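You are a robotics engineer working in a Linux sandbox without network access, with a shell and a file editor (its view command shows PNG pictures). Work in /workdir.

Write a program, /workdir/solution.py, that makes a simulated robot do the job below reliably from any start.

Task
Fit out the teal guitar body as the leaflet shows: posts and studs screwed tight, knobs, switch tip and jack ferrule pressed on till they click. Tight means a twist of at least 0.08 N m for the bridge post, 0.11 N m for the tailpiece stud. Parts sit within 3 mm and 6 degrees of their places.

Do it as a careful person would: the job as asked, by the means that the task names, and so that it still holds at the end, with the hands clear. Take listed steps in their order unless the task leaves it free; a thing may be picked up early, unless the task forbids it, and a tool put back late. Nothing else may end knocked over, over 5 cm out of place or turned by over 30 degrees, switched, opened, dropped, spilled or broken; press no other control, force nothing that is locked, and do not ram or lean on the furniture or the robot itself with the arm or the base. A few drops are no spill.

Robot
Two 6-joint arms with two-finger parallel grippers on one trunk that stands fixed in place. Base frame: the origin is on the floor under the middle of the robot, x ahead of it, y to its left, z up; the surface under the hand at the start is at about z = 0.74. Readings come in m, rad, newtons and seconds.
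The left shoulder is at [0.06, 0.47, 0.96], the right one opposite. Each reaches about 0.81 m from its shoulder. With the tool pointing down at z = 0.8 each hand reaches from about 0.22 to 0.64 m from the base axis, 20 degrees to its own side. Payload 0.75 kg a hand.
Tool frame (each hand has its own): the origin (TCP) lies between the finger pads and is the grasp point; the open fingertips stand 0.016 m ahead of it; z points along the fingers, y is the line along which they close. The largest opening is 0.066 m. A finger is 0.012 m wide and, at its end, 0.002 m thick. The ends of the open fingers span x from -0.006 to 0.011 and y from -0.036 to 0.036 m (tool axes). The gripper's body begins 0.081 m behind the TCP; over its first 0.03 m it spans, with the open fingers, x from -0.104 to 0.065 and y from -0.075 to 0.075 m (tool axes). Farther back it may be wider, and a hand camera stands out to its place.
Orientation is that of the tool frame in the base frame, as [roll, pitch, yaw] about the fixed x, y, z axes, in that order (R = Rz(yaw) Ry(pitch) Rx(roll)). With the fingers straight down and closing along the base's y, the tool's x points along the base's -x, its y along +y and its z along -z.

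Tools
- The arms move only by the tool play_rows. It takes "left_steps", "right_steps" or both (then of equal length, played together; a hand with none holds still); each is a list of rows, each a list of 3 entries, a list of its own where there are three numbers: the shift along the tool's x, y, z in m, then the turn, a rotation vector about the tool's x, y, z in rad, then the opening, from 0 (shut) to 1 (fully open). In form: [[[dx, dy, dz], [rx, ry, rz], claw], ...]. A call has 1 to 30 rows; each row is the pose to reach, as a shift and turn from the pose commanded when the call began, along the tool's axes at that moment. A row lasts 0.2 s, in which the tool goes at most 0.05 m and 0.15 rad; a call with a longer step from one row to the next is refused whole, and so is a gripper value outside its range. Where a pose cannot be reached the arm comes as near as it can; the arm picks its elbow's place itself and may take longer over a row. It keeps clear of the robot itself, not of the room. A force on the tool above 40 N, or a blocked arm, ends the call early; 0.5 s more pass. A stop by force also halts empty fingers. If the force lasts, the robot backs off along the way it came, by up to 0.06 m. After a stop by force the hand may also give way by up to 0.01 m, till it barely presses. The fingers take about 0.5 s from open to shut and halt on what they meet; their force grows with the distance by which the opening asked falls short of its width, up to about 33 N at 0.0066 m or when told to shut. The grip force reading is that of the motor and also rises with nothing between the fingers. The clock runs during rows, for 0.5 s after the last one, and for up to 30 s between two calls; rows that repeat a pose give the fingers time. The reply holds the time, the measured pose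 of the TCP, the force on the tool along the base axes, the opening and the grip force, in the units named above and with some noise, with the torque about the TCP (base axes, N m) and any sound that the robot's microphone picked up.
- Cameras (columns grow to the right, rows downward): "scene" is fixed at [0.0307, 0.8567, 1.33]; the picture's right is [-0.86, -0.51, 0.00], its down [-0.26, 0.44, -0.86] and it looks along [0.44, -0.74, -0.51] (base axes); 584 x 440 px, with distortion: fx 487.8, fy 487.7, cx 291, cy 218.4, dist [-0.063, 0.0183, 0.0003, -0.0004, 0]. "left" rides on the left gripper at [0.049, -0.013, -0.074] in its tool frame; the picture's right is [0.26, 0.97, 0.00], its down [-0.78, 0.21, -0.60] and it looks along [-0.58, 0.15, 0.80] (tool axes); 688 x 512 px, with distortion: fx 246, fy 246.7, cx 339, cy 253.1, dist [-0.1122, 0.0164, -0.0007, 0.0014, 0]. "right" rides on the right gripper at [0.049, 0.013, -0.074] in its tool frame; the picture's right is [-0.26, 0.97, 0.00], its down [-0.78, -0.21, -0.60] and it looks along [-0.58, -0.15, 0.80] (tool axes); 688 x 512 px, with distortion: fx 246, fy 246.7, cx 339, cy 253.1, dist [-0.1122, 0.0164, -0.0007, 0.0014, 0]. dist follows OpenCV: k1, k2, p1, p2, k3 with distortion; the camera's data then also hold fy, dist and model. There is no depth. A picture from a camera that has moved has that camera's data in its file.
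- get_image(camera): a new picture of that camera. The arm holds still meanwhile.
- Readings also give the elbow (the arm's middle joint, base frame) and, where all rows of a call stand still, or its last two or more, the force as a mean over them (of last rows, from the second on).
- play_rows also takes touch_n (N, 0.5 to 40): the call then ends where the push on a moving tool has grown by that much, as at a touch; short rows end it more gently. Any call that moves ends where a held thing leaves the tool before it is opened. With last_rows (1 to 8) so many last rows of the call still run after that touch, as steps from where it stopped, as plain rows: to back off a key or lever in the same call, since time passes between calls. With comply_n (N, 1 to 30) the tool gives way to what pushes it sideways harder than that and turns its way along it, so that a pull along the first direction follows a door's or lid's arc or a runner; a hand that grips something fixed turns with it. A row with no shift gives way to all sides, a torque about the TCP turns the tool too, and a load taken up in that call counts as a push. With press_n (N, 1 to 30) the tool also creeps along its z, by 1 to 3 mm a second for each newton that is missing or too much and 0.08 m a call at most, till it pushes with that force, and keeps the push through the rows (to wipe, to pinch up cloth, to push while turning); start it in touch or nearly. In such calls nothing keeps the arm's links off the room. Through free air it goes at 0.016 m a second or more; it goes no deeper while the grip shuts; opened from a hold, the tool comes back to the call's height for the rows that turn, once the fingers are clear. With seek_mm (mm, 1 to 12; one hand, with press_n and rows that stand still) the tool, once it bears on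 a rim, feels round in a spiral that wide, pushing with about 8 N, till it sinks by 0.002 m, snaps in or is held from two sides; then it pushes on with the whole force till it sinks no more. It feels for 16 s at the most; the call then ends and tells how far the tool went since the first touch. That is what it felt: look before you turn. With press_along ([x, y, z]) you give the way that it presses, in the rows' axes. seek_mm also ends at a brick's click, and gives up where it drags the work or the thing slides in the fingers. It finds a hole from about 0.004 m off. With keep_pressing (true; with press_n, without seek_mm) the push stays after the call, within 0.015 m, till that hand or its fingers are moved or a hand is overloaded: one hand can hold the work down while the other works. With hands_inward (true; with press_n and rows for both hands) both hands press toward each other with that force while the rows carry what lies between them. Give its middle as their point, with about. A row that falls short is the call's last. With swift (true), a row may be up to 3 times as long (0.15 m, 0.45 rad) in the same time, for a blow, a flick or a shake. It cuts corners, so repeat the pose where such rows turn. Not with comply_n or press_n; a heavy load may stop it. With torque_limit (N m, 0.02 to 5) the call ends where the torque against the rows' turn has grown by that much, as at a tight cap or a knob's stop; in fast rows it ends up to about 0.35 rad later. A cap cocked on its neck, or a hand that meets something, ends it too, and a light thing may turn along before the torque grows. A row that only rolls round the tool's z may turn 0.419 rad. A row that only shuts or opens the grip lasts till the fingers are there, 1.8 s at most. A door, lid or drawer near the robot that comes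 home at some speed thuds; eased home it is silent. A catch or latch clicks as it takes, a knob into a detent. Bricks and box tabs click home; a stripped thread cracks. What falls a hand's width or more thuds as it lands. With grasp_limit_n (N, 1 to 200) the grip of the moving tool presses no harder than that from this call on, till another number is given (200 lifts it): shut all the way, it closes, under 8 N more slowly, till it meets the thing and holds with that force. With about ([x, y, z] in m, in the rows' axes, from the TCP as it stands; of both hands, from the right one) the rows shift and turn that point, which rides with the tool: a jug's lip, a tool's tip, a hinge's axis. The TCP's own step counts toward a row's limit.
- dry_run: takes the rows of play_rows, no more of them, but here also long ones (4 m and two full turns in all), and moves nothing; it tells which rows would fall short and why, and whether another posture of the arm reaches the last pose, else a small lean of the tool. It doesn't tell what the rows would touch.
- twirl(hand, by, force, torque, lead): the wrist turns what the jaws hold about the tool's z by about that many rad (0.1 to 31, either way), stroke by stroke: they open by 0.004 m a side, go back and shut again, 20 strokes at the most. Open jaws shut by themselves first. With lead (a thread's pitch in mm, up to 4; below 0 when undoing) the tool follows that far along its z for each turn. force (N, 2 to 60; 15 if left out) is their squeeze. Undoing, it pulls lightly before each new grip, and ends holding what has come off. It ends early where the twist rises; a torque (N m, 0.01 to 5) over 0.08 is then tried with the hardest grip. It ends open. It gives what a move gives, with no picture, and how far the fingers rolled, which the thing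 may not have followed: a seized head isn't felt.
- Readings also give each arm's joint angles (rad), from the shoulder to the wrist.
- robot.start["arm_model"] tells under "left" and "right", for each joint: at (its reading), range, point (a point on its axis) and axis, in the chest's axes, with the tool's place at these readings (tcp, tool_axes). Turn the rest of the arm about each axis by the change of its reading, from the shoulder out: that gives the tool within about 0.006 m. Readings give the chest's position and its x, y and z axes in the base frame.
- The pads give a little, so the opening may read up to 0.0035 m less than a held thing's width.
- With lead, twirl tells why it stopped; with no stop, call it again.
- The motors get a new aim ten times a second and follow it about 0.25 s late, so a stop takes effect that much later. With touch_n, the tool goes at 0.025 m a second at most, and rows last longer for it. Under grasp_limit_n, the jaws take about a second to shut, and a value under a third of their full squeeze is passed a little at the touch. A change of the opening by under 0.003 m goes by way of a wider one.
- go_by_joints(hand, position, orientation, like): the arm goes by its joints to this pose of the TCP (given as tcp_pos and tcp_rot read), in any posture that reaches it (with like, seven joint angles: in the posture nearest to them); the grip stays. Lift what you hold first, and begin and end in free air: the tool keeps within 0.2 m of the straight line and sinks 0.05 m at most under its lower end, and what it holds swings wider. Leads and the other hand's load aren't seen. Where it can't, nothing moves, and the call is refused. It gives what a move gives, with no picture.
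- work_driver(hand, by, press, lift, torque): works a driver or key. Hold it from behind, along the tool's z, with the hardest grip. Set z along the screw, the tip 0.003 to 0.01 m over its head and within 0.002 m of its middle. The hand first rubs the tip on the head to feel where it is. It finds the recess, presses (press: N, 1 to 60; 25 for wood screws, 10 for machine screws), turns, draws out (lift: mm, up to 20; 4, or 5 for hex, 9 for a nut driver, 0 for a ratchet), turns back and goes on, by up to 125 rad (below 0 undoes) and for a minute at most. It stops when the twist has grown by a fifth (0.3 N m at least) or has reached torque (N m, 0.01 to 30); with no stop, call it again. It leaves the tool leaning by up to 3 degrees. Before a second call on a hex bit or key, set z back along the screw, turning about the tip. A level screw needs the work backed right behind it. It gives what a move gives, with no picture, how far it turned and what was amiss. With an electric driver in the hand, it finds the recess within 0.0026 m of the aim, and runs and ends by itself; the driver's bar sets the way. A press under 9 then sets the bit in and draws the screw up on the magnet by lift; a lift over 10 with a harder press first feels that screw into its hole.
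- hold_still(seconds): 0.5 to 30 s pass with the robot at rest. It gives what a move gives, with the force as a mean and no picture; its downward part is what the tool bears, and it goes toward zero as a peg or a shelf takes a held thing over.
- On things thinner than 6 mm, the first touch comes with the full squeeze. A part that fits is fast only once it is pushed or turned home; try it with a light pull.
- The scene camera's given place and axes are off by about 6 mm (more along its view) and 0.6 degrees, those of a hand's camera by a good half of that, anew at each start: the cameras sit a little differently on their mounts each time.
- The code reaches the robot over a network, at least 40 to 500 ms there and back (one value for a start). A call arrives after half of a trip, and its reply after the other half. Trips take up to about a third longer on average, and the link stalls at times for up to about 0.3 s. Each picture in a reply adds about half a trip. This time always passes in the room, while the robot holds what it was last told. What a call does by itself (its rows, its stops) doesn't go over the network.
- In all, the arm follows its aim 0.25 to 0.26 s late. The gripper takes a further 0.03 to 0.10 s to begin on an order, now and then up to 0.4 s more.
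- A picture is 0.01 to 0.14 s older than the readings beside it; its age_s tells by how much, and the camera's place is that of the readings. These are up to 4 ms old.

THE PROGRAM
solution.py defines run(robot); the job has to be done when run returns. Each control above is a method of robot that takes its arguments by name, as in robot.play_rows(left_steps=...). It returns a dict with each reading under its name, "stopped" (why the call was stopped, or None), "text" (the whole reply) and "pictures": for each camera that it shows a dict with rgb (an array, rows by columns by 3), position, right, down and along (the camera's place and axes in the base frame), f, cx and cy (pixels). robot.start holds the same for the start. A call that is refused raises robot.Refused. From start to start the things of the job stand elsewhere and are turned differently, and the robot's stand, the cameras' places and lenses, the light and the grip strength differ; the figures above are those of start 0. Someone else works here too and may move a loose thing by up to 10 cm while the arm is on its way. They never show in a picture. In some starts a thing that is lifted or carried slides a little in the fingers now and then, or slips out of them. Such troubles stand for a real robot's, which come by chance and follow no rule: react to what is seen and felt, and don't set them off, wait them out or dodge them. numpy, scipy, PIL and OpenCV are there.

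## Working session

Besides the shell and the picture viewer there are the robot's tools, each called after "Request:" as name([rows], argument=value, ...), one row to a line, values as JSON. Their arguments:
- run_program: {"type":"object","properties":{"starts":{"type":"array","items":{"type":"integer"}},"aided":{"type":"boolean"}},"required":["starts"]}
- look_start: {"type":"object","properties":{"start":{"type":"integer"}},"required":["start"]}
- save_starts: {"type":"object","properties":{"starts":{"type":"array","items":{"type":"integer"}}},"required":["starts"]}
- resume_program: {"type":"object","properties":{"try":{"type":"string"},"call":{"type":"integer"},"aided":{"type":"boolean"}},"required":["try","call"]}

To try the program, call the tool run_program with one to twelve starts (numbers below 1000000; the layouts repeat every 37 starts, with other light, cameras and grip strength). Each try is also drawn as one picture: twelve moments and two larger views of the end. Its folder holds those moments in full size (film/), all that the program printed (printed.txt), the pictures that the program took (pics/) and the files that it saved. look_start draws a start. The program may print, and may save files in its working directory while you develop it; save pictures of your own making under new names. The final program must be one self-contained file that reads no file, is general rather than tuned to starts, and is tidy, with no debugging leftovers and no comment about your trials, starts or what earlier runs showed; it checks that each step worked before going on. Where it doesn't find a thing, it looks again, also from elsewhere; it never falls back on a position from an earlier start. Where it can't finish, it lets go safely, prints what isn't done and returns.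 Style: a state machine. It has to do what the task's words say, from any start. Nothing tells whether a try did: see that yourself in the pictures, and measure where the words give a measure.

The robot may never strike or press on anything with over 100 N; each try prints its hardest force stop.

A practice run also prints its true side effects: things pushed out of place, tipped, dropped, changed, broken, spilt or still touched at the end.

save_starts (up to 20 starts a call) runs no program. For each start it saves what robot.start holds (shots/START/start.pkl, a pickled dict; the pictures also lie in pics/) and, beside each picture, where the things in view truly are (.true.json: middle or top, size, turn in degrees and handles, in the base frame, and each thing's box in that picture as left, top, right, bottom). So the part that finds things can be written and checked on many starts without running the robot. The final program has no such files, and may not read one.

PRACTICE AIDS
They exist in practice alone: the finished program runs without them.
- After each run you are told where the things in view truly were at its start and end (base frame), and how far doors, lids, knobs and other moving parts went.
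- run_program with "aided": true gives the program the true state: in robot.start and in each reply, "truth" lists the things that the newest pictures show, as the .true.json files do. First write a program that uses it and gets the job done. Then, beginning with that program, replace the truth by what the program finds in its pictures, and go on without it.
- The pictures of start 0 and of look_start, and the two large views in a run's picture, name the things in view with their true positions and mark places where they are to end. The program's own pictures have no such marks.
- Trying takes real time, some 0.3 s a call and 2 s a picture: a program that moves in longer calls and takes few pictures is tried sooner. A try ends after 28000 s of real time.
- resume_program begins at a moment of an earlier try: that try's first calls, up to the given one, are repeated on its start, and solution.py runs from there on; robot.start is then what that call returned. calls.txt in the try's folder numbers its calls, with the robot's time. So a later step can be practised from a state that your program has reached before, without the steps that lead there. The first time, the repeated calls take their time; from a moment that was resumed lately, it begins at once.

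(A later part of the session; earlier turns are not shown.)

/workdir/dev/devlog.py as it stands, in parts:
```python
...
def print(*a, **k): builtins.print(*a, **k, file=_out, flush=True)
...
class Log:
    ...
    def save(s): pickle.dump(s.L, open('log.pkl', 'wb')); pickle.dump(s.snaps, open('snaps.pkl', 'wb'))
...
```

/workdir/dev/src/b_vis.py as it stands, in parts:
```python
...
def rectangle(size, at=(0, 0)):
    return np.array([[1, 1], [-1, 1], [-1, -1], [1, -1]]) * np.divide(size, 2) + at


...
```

```bash
cd /workdir; cat > /tmp/last.py <<'E'
import glob,os,sys
from PIL import Image, ImageDraw
for s in (1000,1003,1006,1009,1012,1015,1018,1021,1024,1027):
    fs=sorted(glob.glob(f'runs/041_start{s}/pics/*.png'),key=lambda f:int(os.path.basename(f).split('_')[0]))
    print(s,len(fs),[os.path.basename(f) for f in fs[-8:]])
s=1021
fs=sorted(glob.glob(f'runs/041_start{s}/pics/*.png'),key=lambda f:int(os.path.basename(f).split('_')[0]))
W=Image.new('RGB',(4*460,3*342))
for i,f in enumerate(fs[-12:]):
    im=Image.open(f).convert('RGB').resize((460,342)); ImageDraw.Draw(im).text((4,4),os.path.basename(f),fill='yellow'); W.paste(im,(i%4*460,i//4*342))
W.save('/tmp/a.png')
E
python3 /tmp/last.py; sed -n 2040,2430p solution.py
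```

```text
1000 101 ['798_left.png', '808_left.png', '810_left.png', '823_left.png', '834_left.png', '836_left.png', '844_left.png', '854_left.png']
1003 101 ['853_left.png', '862_left.png', '864_left.png', '871_left.png', '881_left.png', '883_left.png', '890_left.png', '902_left.png']
1006 119 ['939_left.png', '948_left.png', '951_left.png', '959_left.png', '968_left.png', '970_left.png', '978_left.png', '987_left.png']
1009 105 ['823_left.png', '833_left.png', '835_left.png', '842_left.png', '851_left.png', '854_left.png', '862_left.png', '871_left.png']
1012 149 ['1043_left.png', '1047_left.png', '1052_left.png', '1056_left.png', '1061_left.png', '1063_left.png', '1070_left.png', '1080_left.png']
1015 130 ['1284_left.png', '1294_left.png', '1296_left.png', '1303_left.png', '1312_left.png', '1314_left.png', '1321_left.png', '1331_left.png']
1018 106 ['1054_left.png', '1063_left.png', '1065_left.png', '1072_left.png', '1081_left.png', '1083_left.png', '1096_left.png', '1105_left.png']
1021 192 ['1208_left.png', '1217_left.png', '1219_left.png', '1226_left.png', '1235_left.png', '1237_left.png', '1245_left.png', '1254_left.png']
1024 150 ['1124_left.png', '1133_left.png', '1135_left.png', '1143_left.png', '1152_left.png', '1154_left.png', '1161_left.png', '1170_left.png']
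1027 117 ['857_left.png', '867_left.png', '870_left.png', '879_left.png', '889_left.png', '891_left.png', '899_left.png', '910_left.png']
                return State.WITHDRAW
            shots = [self.view((x, 0.36 * arm.side, 0.94), lean=lean)
                     for x, lean in ((0.32, 0), (0.44, 0), (0.56, 0), (0.65, 0.35))]
            overview += body_shots + shots[2:]
            shots = [shot.without([apply(bench.body, BODY.rim * MM)], 1) for shot in shots + body_shots]
            patch = Patch((0.22, min(0, 0.66 * arm.side)), (0.82, max(0.05, 0.72 * arm.side)))
            for kinds in bench.SIDES[arm.name]:
                bench.gather(shots, patch, kinds)
                if GUARD in kinds and not bench.missing(GUARD):
                    bench.fixtures += TRAY.solids(bench.parts[-1].pose)
        bench.add_leaflet(overview)
        return State.NEXT_STEP

    def next_step(self):
        """Takes the steps in their order. Both screws of a pair are put in before either is turned."""
        steps = self.steps_left()
        if not steps:
            return State.WITHDRAW
        seated = {part.step: part for part in self.bench.parts}
        self.step = min((step for step in steps if step.kind is steps[0].kind), key=lambda step: step in seated)
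        self.part, self.fastenings, self.rigour = seated.get(self.step), 0, 1
        if not self.part:
            return State.PLAN
        return State.REACH_SCREW if self.step.thread else self.miss_part()

    def search_from(self, spot):
        """Lines up where to look, nearest first: the areas of the table, and other loose parts of a like size."""
        kind, parts = self.step.kind, sorted(self.bench.parts, key=lambda part: norm(part.middle[:2] - spot))
        self.last_seen, self.areas = spot, [spot, *sorted(self.AREAS, key=lambda area: norm(area - spot))]
        self.lookalikes = [part for part in parts if not part.step and part.kind is not kind and part.kind.grips
                           and 0.4 < part.kind.radius / kind.radius < 2.5]
        return State.SEARCH

    def miss_part(self, doubted=False):
        """Forgets a part that may not be as it was. One that is doubted in spite of a close look is ruled out.

        After a faint one the search goes on, and comes back to its place later.
        """
        part = self.part
        self.bench.parts.remove(part)
        if doubted and part.sure:
            self.bench.decoys.append(part)
        if not part.faint:
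            return self.search_from(part.middle[:2])
        self.areas.insert(3, part.middle[:2])
        return State.SCRUTINISE if self.suspects else State.SEARCH

    def note_mishap(self):
        """The tailpiece lies loose till its studs are in, so it has to be checked again after a mishap with one."""
        for part in self.bench.parts:
            if part.kind is TAILPIECE and self.step.kind is STUD:
                part.fast = False

    def get_over(self, spot):
        """Opens and lifts the hand, and changes to the other one if the spot is on its side."""
        self.arm.opening = FULL_GAP
        self.arm.rise(max(0, FACE + 90 * MM - self.arm.pose[2, 3]), 30 * MM)
        if spot[1] * self.arm.side < -0.03:
            self.use(self.bench.arms[int(spot[1] < 0)])
            self.arm.grip(FULL_GAP)

    def close_shots(self, part):
        self.get_over(part.middle)
        return [self.view_of(part.middle, height, yaw) for height, yaw in ((0.11, None), (0.06, -1.3), (0.06, 1.3))]

    def search(self):
        """Looks for the step's part in the next area. After the last one it begins anew, and is easier to satisfy."""
        if self.lookalikes and len(self.areas) < 0.6 * len(self.AREAS):
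            return State.RECHECK
        if not self.areas and (self.bench.decoys or self.rigour == 1):
            self.bench.decoys, self.rigour = [], 0.7
            return self.search_from(self.last_seen)
        if not self.areas:
            print(f"No {self.step.kind.name} was found.")
            return State.WITHDRAW
        spot = self.areas.pop(0)
        self.get_over(spot)
        shots = [self.view_of((np.clip(spot[0], 0.3, 0.6) + dx, spot[1] + dy, TABLE), 0.18)
                 for dx, dy in ((-0.01, -0.05), (-0.02, 0.05), (0.07, 0.05), (0.08, -0.05))]
        self.suspects = self.bench.suspects(shots, spot, self.step.kind, self.HINT * self.rigour)
        return State.SCRUTINISE if self.suspects else State.SEARCH

    def recheck(self):
        """Looks closely whether what was taken for another part is in truth the one that is sought."""
        bench, kind, other = self.bench, self.step.kind, self.lookalikes.pop(0)
        shots = self.close_shots(other)
        bench.parts.remove(other)
        bar = max([self.PROOF, *(fit.evidence for fit in bench.weigh(shots, other.kind, [other.pose], 0))])
        self.suspects = [fit for fit in bench.suspects(shots, other.middle[:2], kind, self.PROOF)
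                         if fit.evidence > bar and norm(apply(fit.pose, kind.middle) - other.middle) < kind.radius]
        if self.suspects:
            return State.SCRUTINISE
        bench.parts.append(other)
        return State.SEARCH

    def scrutinise(self):
        """Looks at the likeliest suspect from close by and from three sides, to tell which way up it lies."""
        bench, kind = self.bench, self.step.kind
        part = Part(kind, tidied(kind, self.suspects[0].pose), sure=True)
        near = [norm(apply(fit.pose, kind.middle) - part.middle) < kind.radius + 10 * MM for fit in self.suspects]
        guesses = [fit.pose for fit, close in zip(self.suspects, near) if close][:25]
        guesses += [part.pose @ twisted(np.eye(4), np.eye(6)[4] * turn, kind.middle) for turn in HEADINGS[::2]]
        self.suspects = [fit for fit, close in zip(self.suspects, near) if not close][:10]
        bench.parts.append(part)
        shots = self.close_shots(part)
        bench.parts.remove(part)
        fits = bench.weigh(shots, kind, guesses, self.PROOF * self.rigour)
        if not fits:
            return State.SCRUTINISE if self.suspects else State.SEARCH
        pose = tidied(kind, levelled(shots, kind, fits[0]).pose)
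        bench.parts.append(replace(part, pose=pose, faint=fits[0].evidence < self.PLAIN))
        return State.PLAN

    def plan(self):
        """Chooses a part for the step, the arm and the grasp."""
        loose = [part for part in self.bench.parts if part.kind is self.step.kind and not part.step]
        if self.steps_left()[0].kind is not self.step.kind:
            for part in loose:
                part.sure = False   # it may get pushed while the earlier step is made good
            return State.NEXT_STEP
        if not loose:
            left = any(self.step.kind in kinds for kinds in Bench.SIDES["left"])
            return self.search_from(self.bench.leads.get(self.step.kind, np.array([0.46, 0.4 if left else -0.35])))
        self.part = min(loose, key=lambda part: apart(part.pose, self.bench.body @ self.step.seat()))
        self.grasps[self.step] += 1
        if self.grasps[self.step] > self.MOST_GRASPS:
            print(f"The {self.step.kind.name} could not be brought to its place.")
            return State.WITHDRAW
        on_body = inverse(self.bench.body) @ self.part.pose
        if self.part.sure and self.step.standing(on_body) < self.step.leeway:
            self.part.sure = self.part.faint = False
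            return State.VERIFY
        if self.step.cocked(on_body) and self.straightenings < self.MOST_STRAIGHTENINGS:
            return State.STRAIGHTEN
        self.route = Route(self.bench, self.part, self.step)
        arm, self.grasp, cost = self.route.first_grasp(self.fumbles)
        self.grasps[self.step] += 3 * (cost == np.inf)
        if cost > Route.HOPELESS and self.route.nudge():
            return State.NUDGE
        if cost > 1.6 * Route.HOPELESS and self.part.faint and self.rigour == 1:
            return self.miss_part(doubted=True)
        if cost == np.inf:
            return self.miss_part(doubted=tilt_of(self.part.pose) > 0.1)
        self.load = Load(self.bench, arm, self.part, inverse(self.grasp.tool))
        self.use(arm)
        return State.APPROACH

    def nudge(self):
        """Pushes the far end of a bar away with the shut fingertips, so that a leaning hand can take it."""
        arm, start, end = self.route.nudge()
        self.use(arm)
        arm.grip(0)
        if arm.travel(start, self.bench.relief(), hand_points(0), 15 * MM):
            arm.slide(arm.aim(end), step=4 * MM)
        arm.rise(30 * MM, way=-start[:3, 2])
        return self.miss_part()

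    def approach(self):
        """Brings the open hand over the part and looks whether it is still there."""
        self.arm.opening = min(FULL_GAP, self.grasp.opening + 13 * MM)
        self.hover_over_part()
        return State.TAKE if self.bench.confirm(self.bench.look(self.arm), self.part) else self.miss_part()

    def hover_over_part(self):
        load, part = self.load, self.part
        load.target = inverse(self.bench.body) @ part.pose
        load.way = way_out(load.goal(0))
        clearance = part.top - apply(load.goal(0), hand_points(self.arm.opening))[:, 2].min()
        load.hover(clearance / MM + 16, self.bench.relief(), hand_points(self.arm.opening), 22 * MM)

    def take(self):
        arm, load, part, grasp = self.arm, self.load, self.part, self.grasp
        arm.opening = grasp.opening
        load.target = inverse(self.bench.body) @ part.pose
        if norm(load.sway(load.goal(0))) > 0.012:
            self.hover_over_part()
        settled = load.settle(0, 1.0, 1.3, 1.1)
        planned, tool, leeway = load.hold, arm.pose, (3 if grasp.seats else 8) * MM
        for squeeze in (GENTLE, part.kind.squeeze):     # what is barely caught would shoot out of a hard grip
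            if arm.gap + MM > grasp.width - leeway:
                arm.grip(0, grasp_limit_n=squeeze)
        load.gap, self.insertions, self.straightenings = arm.gap, 0, 0
        if abs(arm.gap + MM - grasp.width) > leeway or arm.gap < 3 * MM:
            self.fumbles.append(part.pose @ inverse(planned))
            arm.grip(grasp.opening)
            arm.rise(40 * MM, way=load.way)
            return self.miss_part(doubted=load.gap < 3 * MM and self.grasps[self.step] > (3 if settled else 4))
        load.way, part.sure, part.faint = UP, False, False
        sag = max(0, (tool - arm.pose)[2, 3] - 0.8 * MM)    # the hand may sink as it shuts
        load.hold = inverse(shifted(tool, -sag * UP)) @ part.pose
        load.hold[1, 3] -= apply(load.hold @ inverse(planned), PAD_END)[1]
        load.hold = grasp.give @ load.hold
        if part.kind is TAILPIECE and any(other.kind is STUD and other.step for other in self.bench.parts):
            load.head_for(min(self.step.seat(0) @ part.kind.turns, key=lambda seat: norm(seat - load.target)))
            return State.INSERT     # it hangs on one stud, and is slid back rather than lifted
        return State.CARRY

    def carry(self):
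        """Brings the part over its seat or a place to set it down, and looks at it there."""
        arm, load, route, step = self.arm, self.load, self.route, self.step
        for _ in range(3):
            start = arm.pose
            place, pose = route.destination(arm, load.hold, self.grasp.seats and self.insertions < self.MOST_INSERTIONS)
            seating = place is route.seat
            load.target = (step.seat(0) if seating else inverse(self.bench.body) @ place.pose) @ pose
            points = apply(load.hold, step.kind.cloud)
            clear = route.relief.depths(points, load.goal(0)[None])[0, 0] / MM + 7
            points, margin = np.r_[points, hand_points(arm.gap)], 14 * MM + 0.3 * step.kind.radius
            arrived = load.hover(max(clear, 9 + seating * step.entry), route.relief, points, margin)
            back = (start - arm.pose)[:3, 3]
            if load.lost():
                self.note_mishap()
                self.part.pose = shifted(self.part.pose, back * min(1, 0.08 / (norm(back) + MM)))
                return self.miss_part()
            if not arrived and norm(back[:2]) < 30 * MM:    # it is caught where it was taken
                arm.slide(arm.aim(shifted(arm.pose, back * UP)), step=5 * MM)
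                load.let_go()
                return self.miss_part()
            load.inspect()
            if norm(load.sway(load.goal(0))) < 0.015 and load.off_centre() < 6:
                break
        return State.INSERT if seating else State.SET_DOWN

    def set_down(self):
        """Sets the part down for a new grip. One that can't be held upright is left to topple."""
        load, part = self.load, self.part
        load.touch_down()
        height = load.height()
        load.let_go()
        part.pose = shifted(part.pose, -UP * height * MM)
        return State.PLAN if tilt_of(part.pose) < 0.1 else self.miss_part()

    def insert(self):
        load, step = self.load, self.step
        self.insertions, self.arm.clicked = self.insertions + 1, False
        load.line_up(step.entry + 5, step.entry + 2)
        if step.fixing is Fixing.LAID:
            for _ in range(8):
                load.sink(-0.5, 0.5)
                entered = load.off_centre() < 0.5 + 0.1 * self.insertions
                if entered:
                    break
                load.offset -= 0.6 * load.error() * (1, 1, 0, 0, 0, 1)
        else:
            bottom = max(step.thread.start if step.thread else step.home, load.overhang())
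            slack = {Fixing.SCREWED: -0.28 * bottom, Fixing.GUIDED: 2.5, Fixing.PRESSED: 4.5}[step.fixing]
            patience = 0.7 + 0.3 * self.insertions
            entered = (load.feel_in(step.entry, max(step.entry - 2.2 / patience ** 2, bottom + 0.7))
                       and load.work_down(bottom, slack * patience))
        if not entered:
            self.note_mishap()
        if not entered and not load.lost():
            self.arm.rise((step.entry + 12 - load.height()) * MM, 6 * MM)
            return State.CARRY
        return State.PRESS if step.fixing is Fixing.PRESSED and not load.lost() else self.leave_in_seat()

    def straighten(self):
        """Shuts the fingers along the way that a cocked screw leans, which centres it, and works it in."""
        bench, step, kind = self.bench, self.step, self.step.kind
        seat, self.straightenings = bench.body @ step.seat(0), self.straightenings + 1
        arm, tool = bench.reach(apply(seat, np.array(kind.grips[0].point) * MM))
        tools = np.array([tool @ spun(roll) for roll in HEADINGS]) @ frame(-PAD_END)
        ends = (apply(self.part.pose, np.outer((0, kind.height), UP)) - seat[:3, 3])[:, :2] / MM
        tool = tools[np.argmin(arm.strain(tools) + norm(tools[:, :2, 0] @ ends.T, axis=1) ** 2)]
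        self.use(arm)
        self.load = load = Load(bench, arm, self.part, inverse(tool) @ seat)
        load.target, arm.opening, arm.clicked = step.seat(0), 46 * MM, False
        load.hover(25, bench.relief(), hand_points(arm.opening), 12 * MM)
        bench.look(arm)
        load.settle(0, 1.0, 1.3, 1.1)
        for squeeze in (GENTLE, kind.squeeze):
            arm.grip(0, grasp_limit_n=squeeze)
        load.hold[2, 3] += load.height() * MM
        load.work_down(step.thread.start, 1.1)
        return self.leave_in_seat()

    def leave_in_seat(self):
        step = self.step
        self.load.let_go(bearing=0.5 * (step.fixing is Fixing.PRESSED))
        self.part.pose = self.bench.body @ step.seat(step.thread and step.thread.start)
        self.part.fast = step.fixing is Fixing.PRESSED and self.arm.clicked
        return State.VERIFY

    def press(self):
        """Presses the part on as it is held, no harder than the fingers can bear. It may click before it is home."""
        for push in (6, 9, 12):
            if not self.arm.clicked or self.load.height() > self.step.home + push / 12:
                self.load.sink(self.load.height() - 0.5, push)
        return self.leave_in_seat()

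    def push_home(self):
        """Presses on the part's top with the shut fingertips till it clicks."""
        step, seat = self.step, self.bench.body @ self.step.seat()
        arm, tool = self.bench.reach(apply(seat, step.kind.height * UP))
        self.use(arm)
        self.load = load = Load(self.bench, arm, self.part, frame(PAD_END) @ inverse(tool) @ seat)
        load.target, arm.clicked = step.seat(0), self.part.fast
        arm.grip(0)
        load.hover(step.home + 14, self.bench.relief(), hand_points(0), 10 * MM)
        load.line_up(step.home + 8, step.home + 5)
        for push in (2, 7, 12, 18, 24):
            if not arm.clicked or push < 15:
                load.sink(min(load.height(), step.home) - 0.5, push)
        arm.rise(30 * MM)
        self.part.fast = arm.clicked
        return State.VERIFY

    def reach_screw(self):
        self.load = screw = Screw(self.bench, self.part)
        self.use(screw.arm)
        screw.arm.opening = screw.opening + 8 * MM      # a loose screw may lean in its bushing
        screw.hover(screw.level + 24, self.bench.relief(), hand_points(screw.arm.opening), 16 * MM)
        self.bench.look(screw.arm)
        return State.RUN_DOWN

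    def run_down(self):
        """One stroke with a light grip: long and brisk while the screw is surely far from home."""
        screw = self.load
        if screw.near_home() or self.fastenings > 1:
            resisted = screw.stroke(1.7, Screw.STEADY, 21, 0.07)
        else:
            resisted = screw.stroke(screw.angle_left - 3.2, Screw.BRISK, 13, 0.07)
        if not screw.gripped() or screw.overdue() and not resisted:
            return self.leave_screw()
        return State.TIGHTEN if resisted else State.RUN_DOWN

    def tighten(self):
        """One slow stroke with a hard grip, which stalls where the screw resists with more than its due twist."""
        screw, due = self.load, self.step.thread.torque
        stalled = screw.stroke(0.6, Screw.SLOW, 300 * due, due + 0.045 - 0.008 * screw.balks)
        self.part.fast = screw.gripped() and screw.tight()
        if self.part.fast or not screw.gripped():
            return self.leave_screw()
        return State.TIGHTEN if stalled else State.RUN_DOWN

    def leave_screw(self):
        self.arm.grip(self.arm.gap + 4 * MM, grasp_limit_n=200)
        self.arm.rise(30 * MM)
        if self.part.fast:
            self.part.pose = self.bench.body @ self.step.seat()
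        return State.VERIFY

    def verify(self):
        """Looks whether the part sits in its place, if need be from three sides."""
        arm, bench, part, step, kind = self.arm, self.bench, self.part, self.step, self.step.kind
        arm.grip(kind.grips[0].width * MM + 26 * MM)
        bench.calibration.loosen_body(1 * MM)
        shots, fit = [bench.look(arm)], Fit(part.pose)
        for turn in (-1.2, 1.2, None):
            fit = bench.examine(shots, part, fit.pose)
            standing = step.standing(inverse(bench.body) @ fit.pose)
            if fit.support > (0.72 if turn else 0.55) * kind.support and standing < step.leeway:
                return self.fasten(bench.gauge(shots, step) if step.thread else standing)
            if turn:
                shots.append(self.view_of(part.middle, 0.06, turn))
        part.step, part.fast = None, False
        if fit.support < 0.95 * kind.support or not step.cocked(inverse(bench.body) @ fit.pose):
            self.note_mishap()
        if fit.support < 0.95 * kind.support:
            return self.miss_part()
        part.pose = tidied(kind, fit.pose)
        return State.PLAN

    def fasten(self, standing):
        """Goes on from a part that sits in its seat, so many mm over its home."""
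        part, step = self.part, self.step
        newly, part.step, self.fastenings = part.step is None, step, self.fastenings + 1
        part.fast = part.fast or step.fixing in (Fixing.LAID, Fixing.GUIDED)
        seen = self.bench.body @ step.seat(step.home + standing)
        if step.thread and (seen - part.pose)[2, 3] > 2 * MM:
            part.pose, part.fast = seen, False
        proud = newly and step.fixing is Fixing.PRESSED and standing > 3
        if part.fast and not proud or newly and step.thread:
            return State.NEXT_STEP
        if self.fastenings > self.MOST_FASTENINGS:
            print(f"The {step.kind.name} is in its place but could not be made fast.")
            return State.WITHDRAW
        return State.REACH_SCREW if step.thread else State.PUSH_HOME

    def withdraw(self):
        """Lowers what the hand may still hold till it rests, lets go and gets clear."""
        arm = self.arm
        if arm.opening < MM and arm.gap > 3 * MM:
            arm.slide(shifted(arm.command, UP * (TABLE - arm.pose[2, 3])), step=5 * MM, touch_n=5)
            arm.grip(arm.gap + SPARE)
        self.park(arm)
        return State.END


def run(robot):
    Job(robot).run()
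```

View /tmp/a.png

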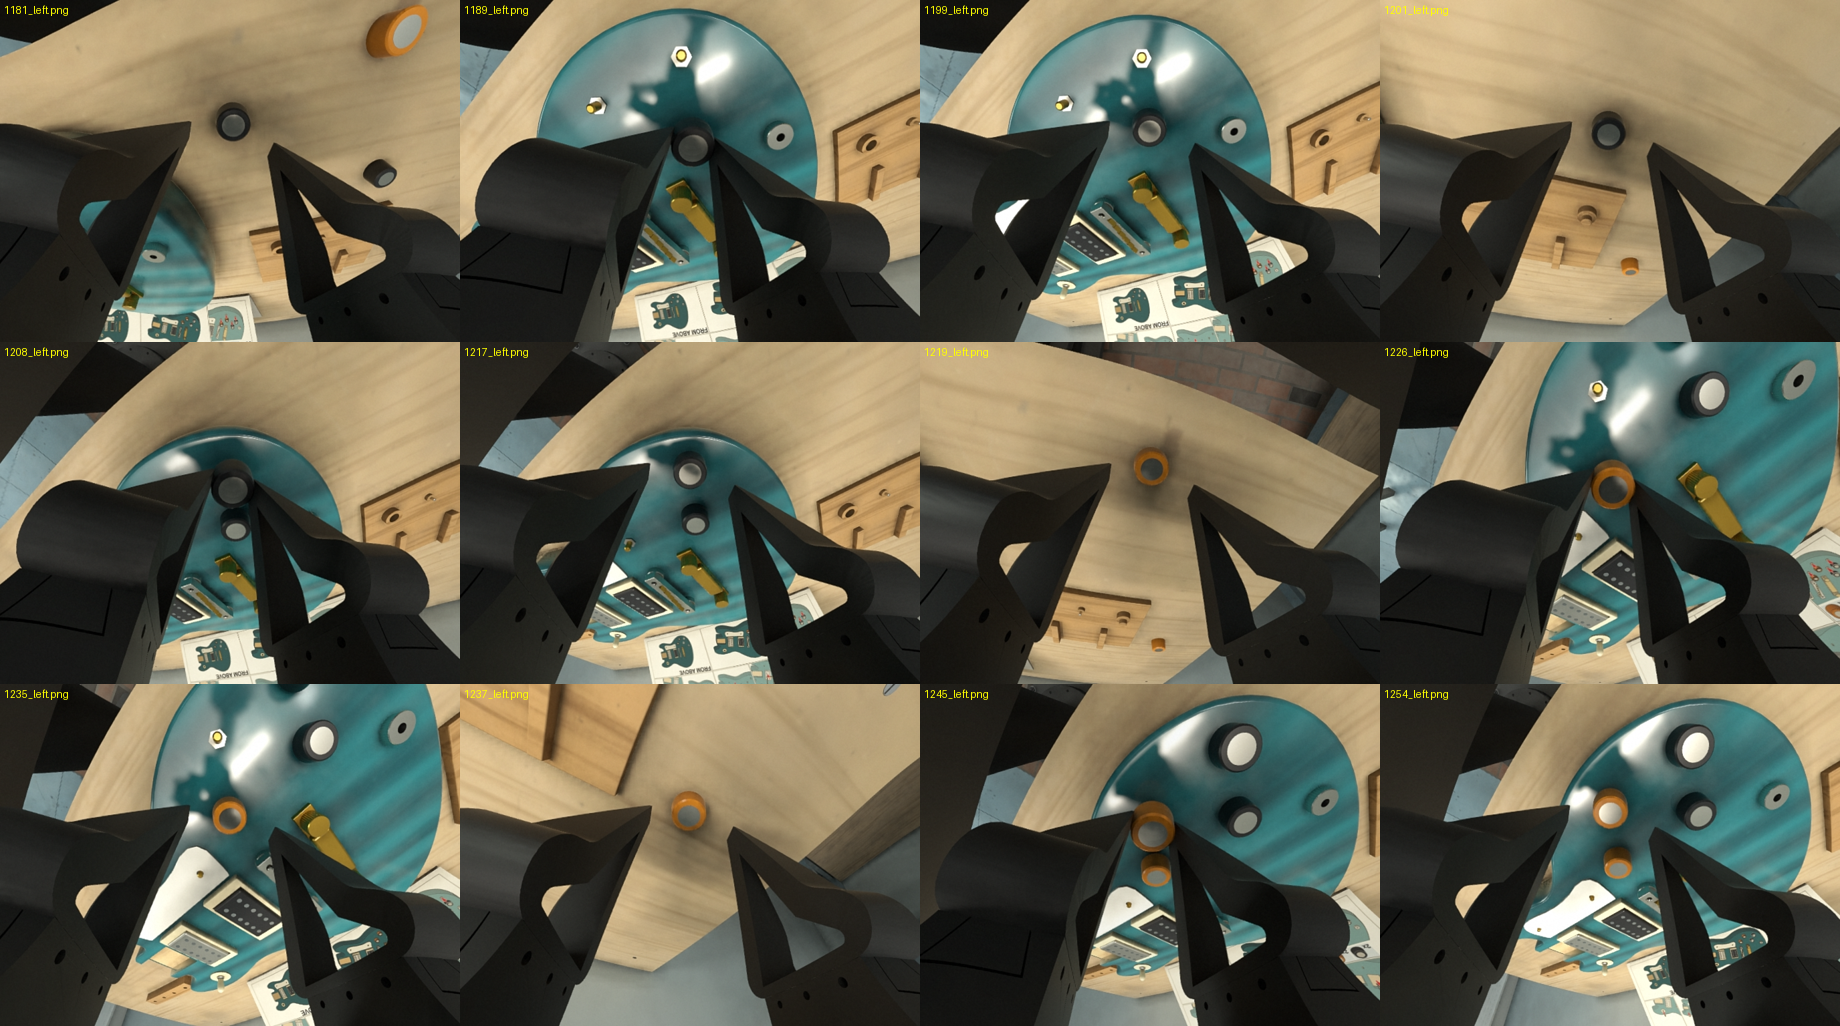

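```bash
cd /workdir; cat > /tmp/last.py <<'E'
import glob,os,sys
from PIL import Image, ImageDraw
S=(1000,1003,1006,1009,1012,1015,1018,1024,1027)
for k in range(3):
    W=Image.new('RGB',(3*620,3*461))
    for r,s in enumerate(S[3*k:3*k+3]):
        fs=sorted(glob.glob(f'runs/041_start{s}/pics/*.png'),key=lambda f:int(os.path.basename(f).split('_')[0]))
        for c,f in enumerate((fs[-7],fs[-4],fs[-1])):
            im=Image.open(f).convert('RGB').resize((620,461),Image.LANCZOS); ImageDraw.Draw(im).text((4,4),f'{s} '+os.path.basename(f),fill='red'); W.paste(im,(c*620,r*461))
    W.save(f'/tmp/e{k}.png')
E
python3 /tmp/last.py
```

```text
(no output)
```

View /tmp/e0.png

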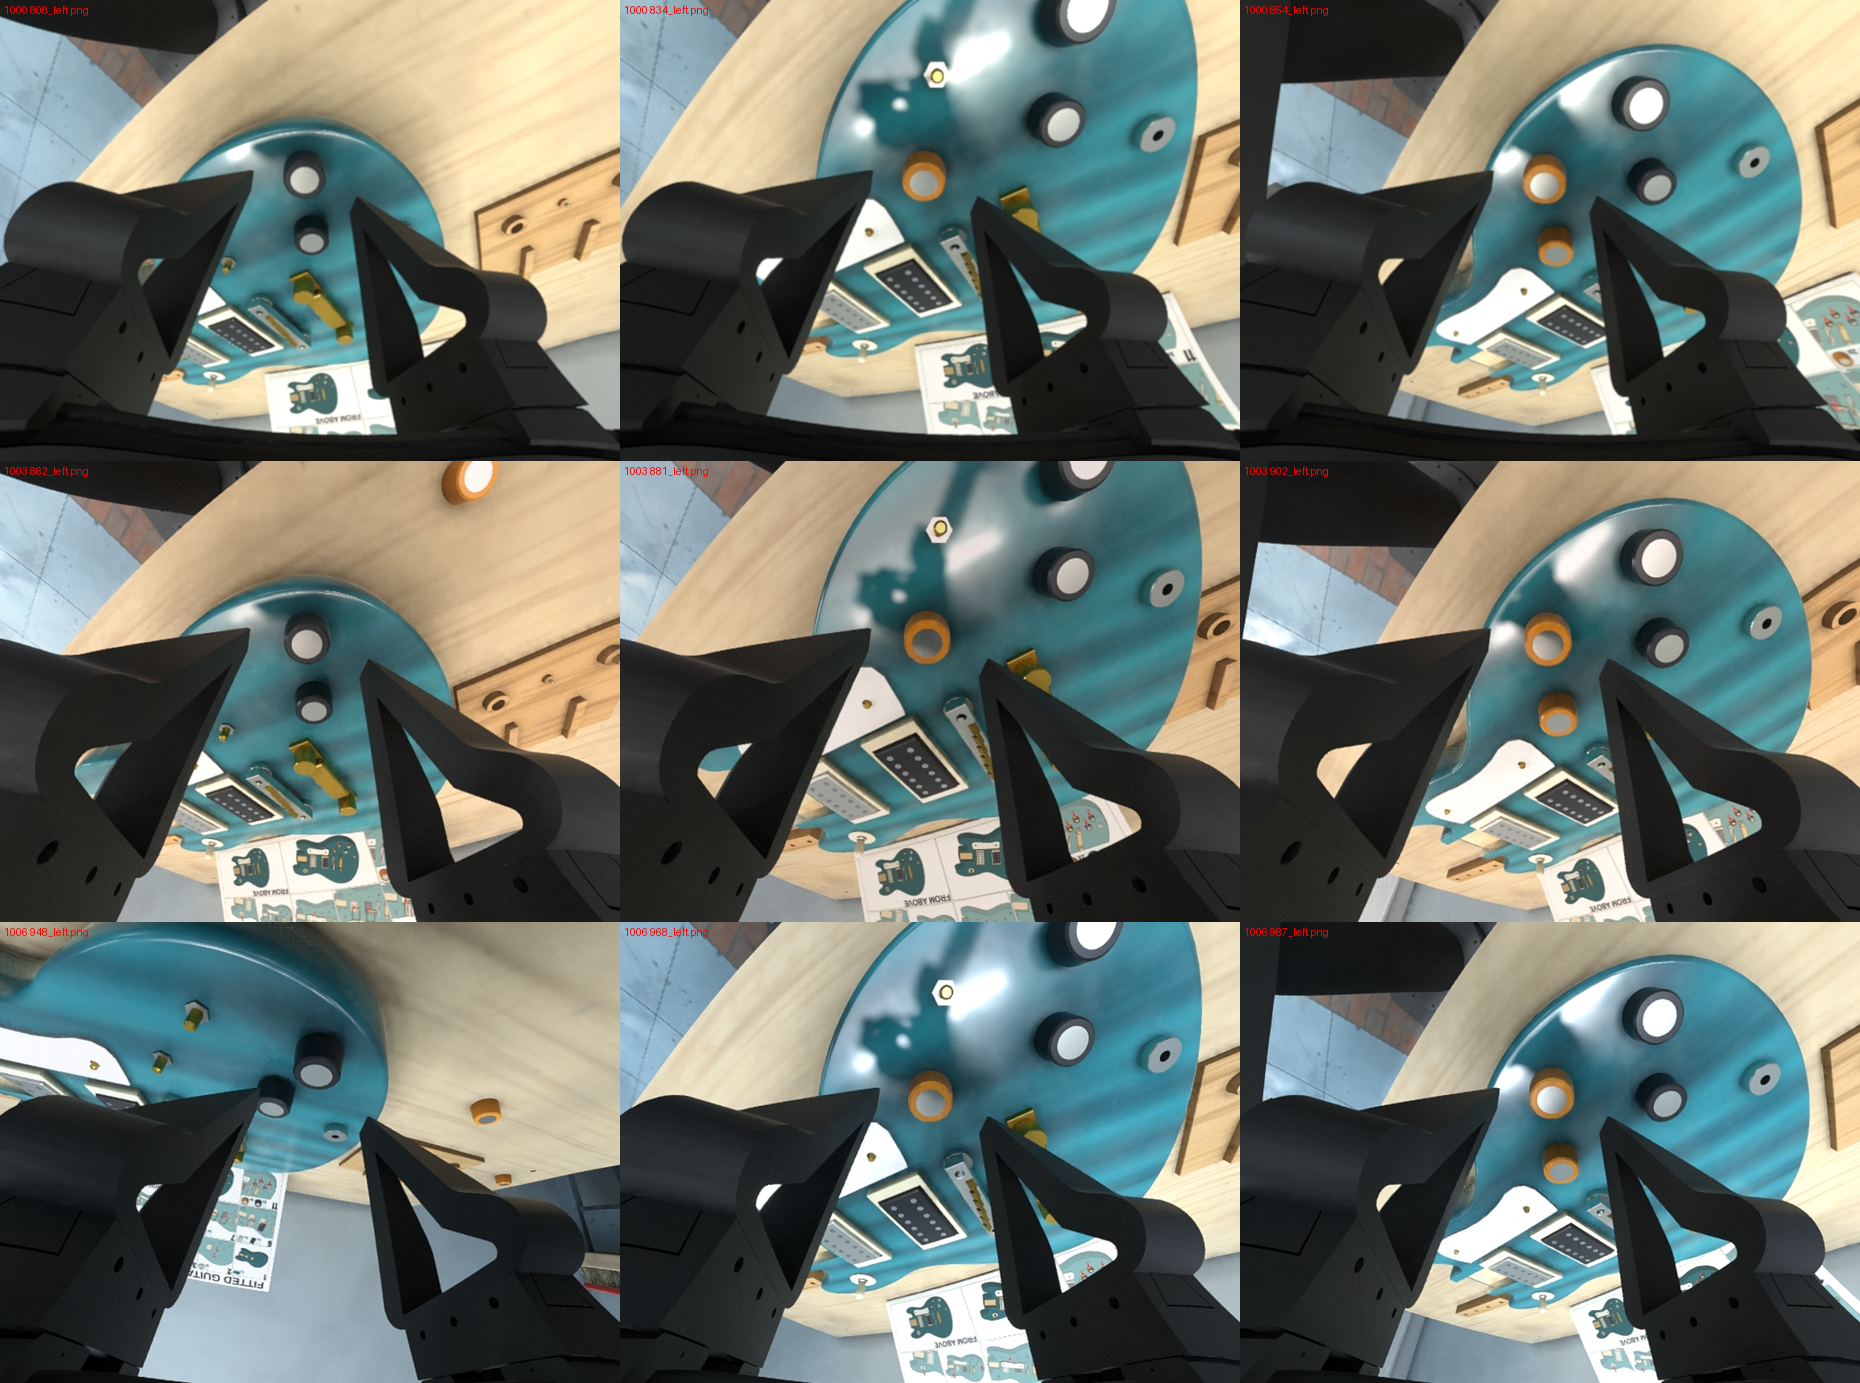

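View /tmp/e1.png

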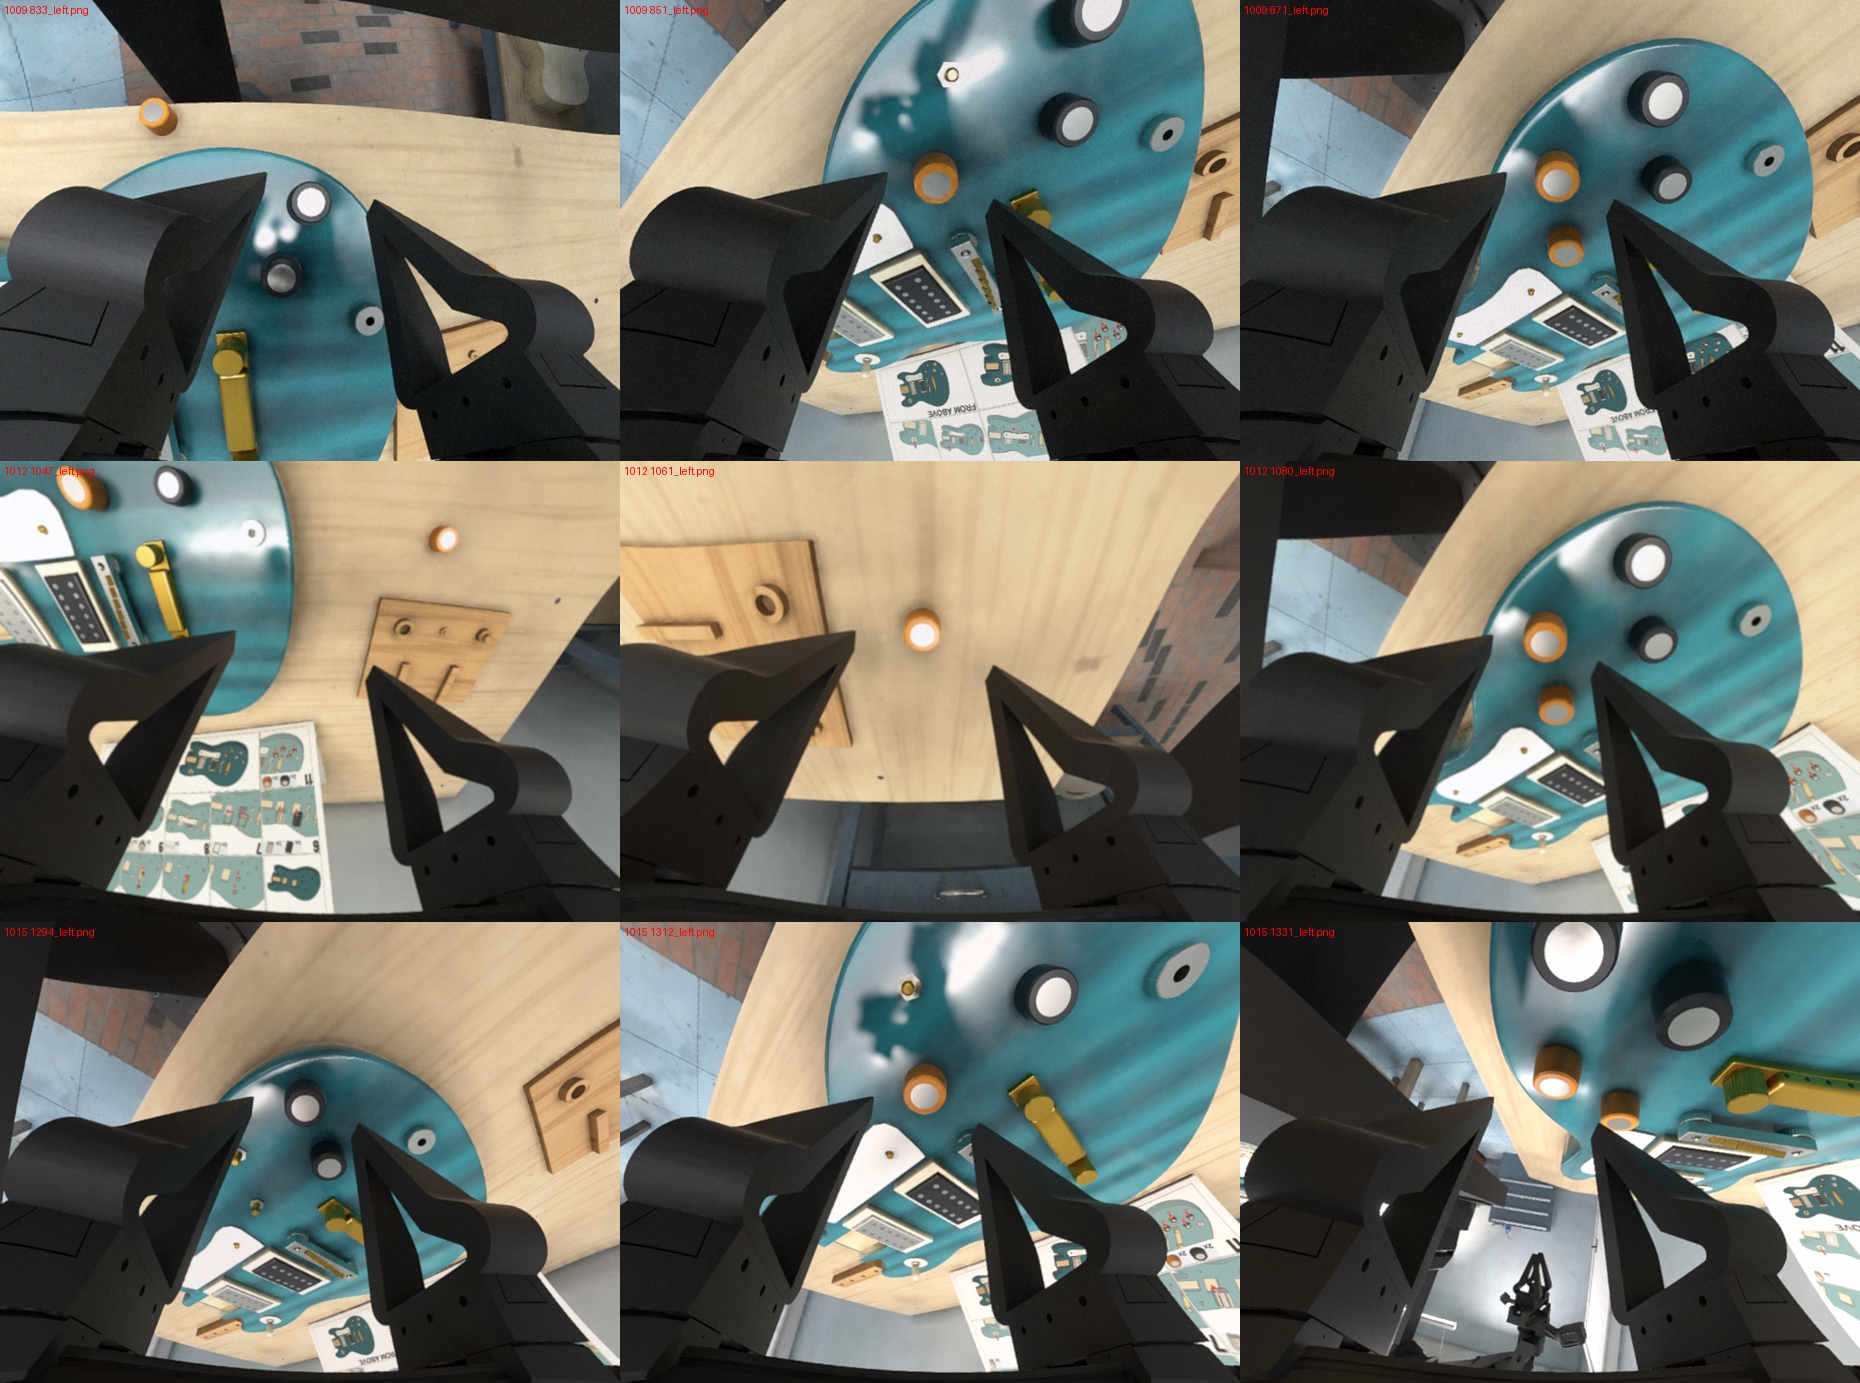

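View /tmp/e2.png

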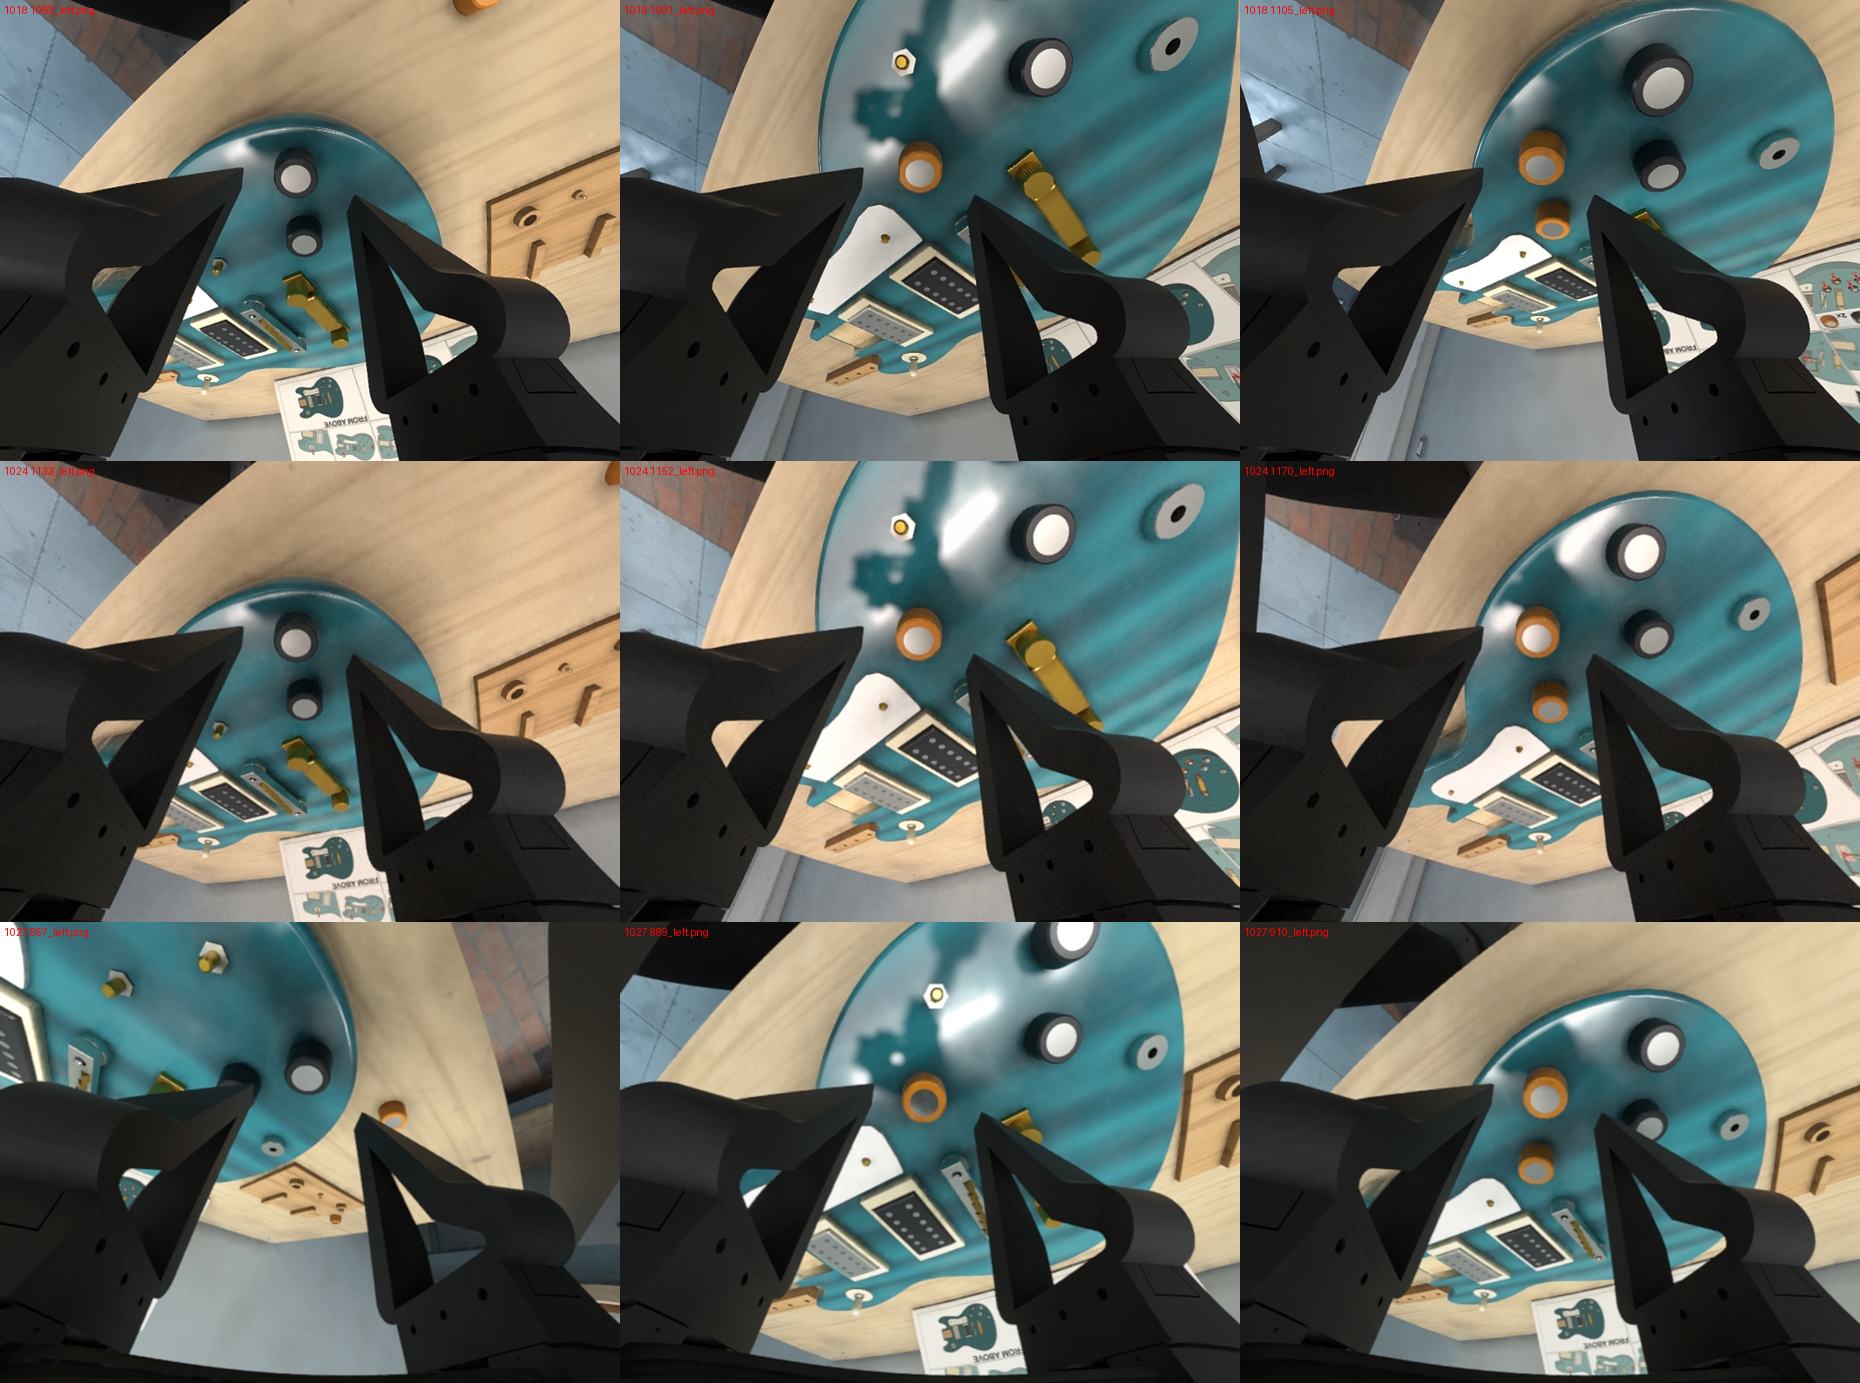

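```bash
cd /workdir; cat > /tmp/sheet.py <<'E'
import glob,os,sys
from PIL import Image, ImageDraw
s,a,b,out=sys.argv[1],int(sys.argv[2]),int(sys.argv[3]),sys.argv[4]
cols=int(sys.argv[5]) if len(sys.argv)>5 else 8
fs=sorted(glob.glob(f'runs/041_start{s}/pics/*.png'),key=lambda f:int(os.path.basename(f).split('_')[0]))
idx=list(range(len(fs)))[a:b]
w=1920//cols; h=int(w*400/560)
W=Image.new('RGB',(cols*w,((len(idx)+cols-1)//cols)*h))
for n,i in enumerate(idx):
    f=fs[i]
    im=Image.open(f).convert('RGB').crop((64,20,624,420)).resize((w,h),Image.LANCZOS); d=ImageDraw.Draw(im); d.rectangle((0,0,110,12),fill='black'); d.text((2,0),f'{i} '+os.path.basename(f)[:-4],fill='yellow'); W.paste(im,(n%cols*w,n//cols*h))
W.save(out)
E
python3 /tmp/sheet.py 1021 18 90 /tmp/s0.png; python3 /tmp/sheet.py 1021 90 180 /tmp/s1.png 9; cut -d' ' -f4- runs/041_start10*/calls.txt | sed 's/[0-9.]\+/N/g' | sort | uniq -c | sort -rn | head -20
```

```text
   7579 play_rows
   1240 get_image
    718 go_by_joints
    359 hold_still
```

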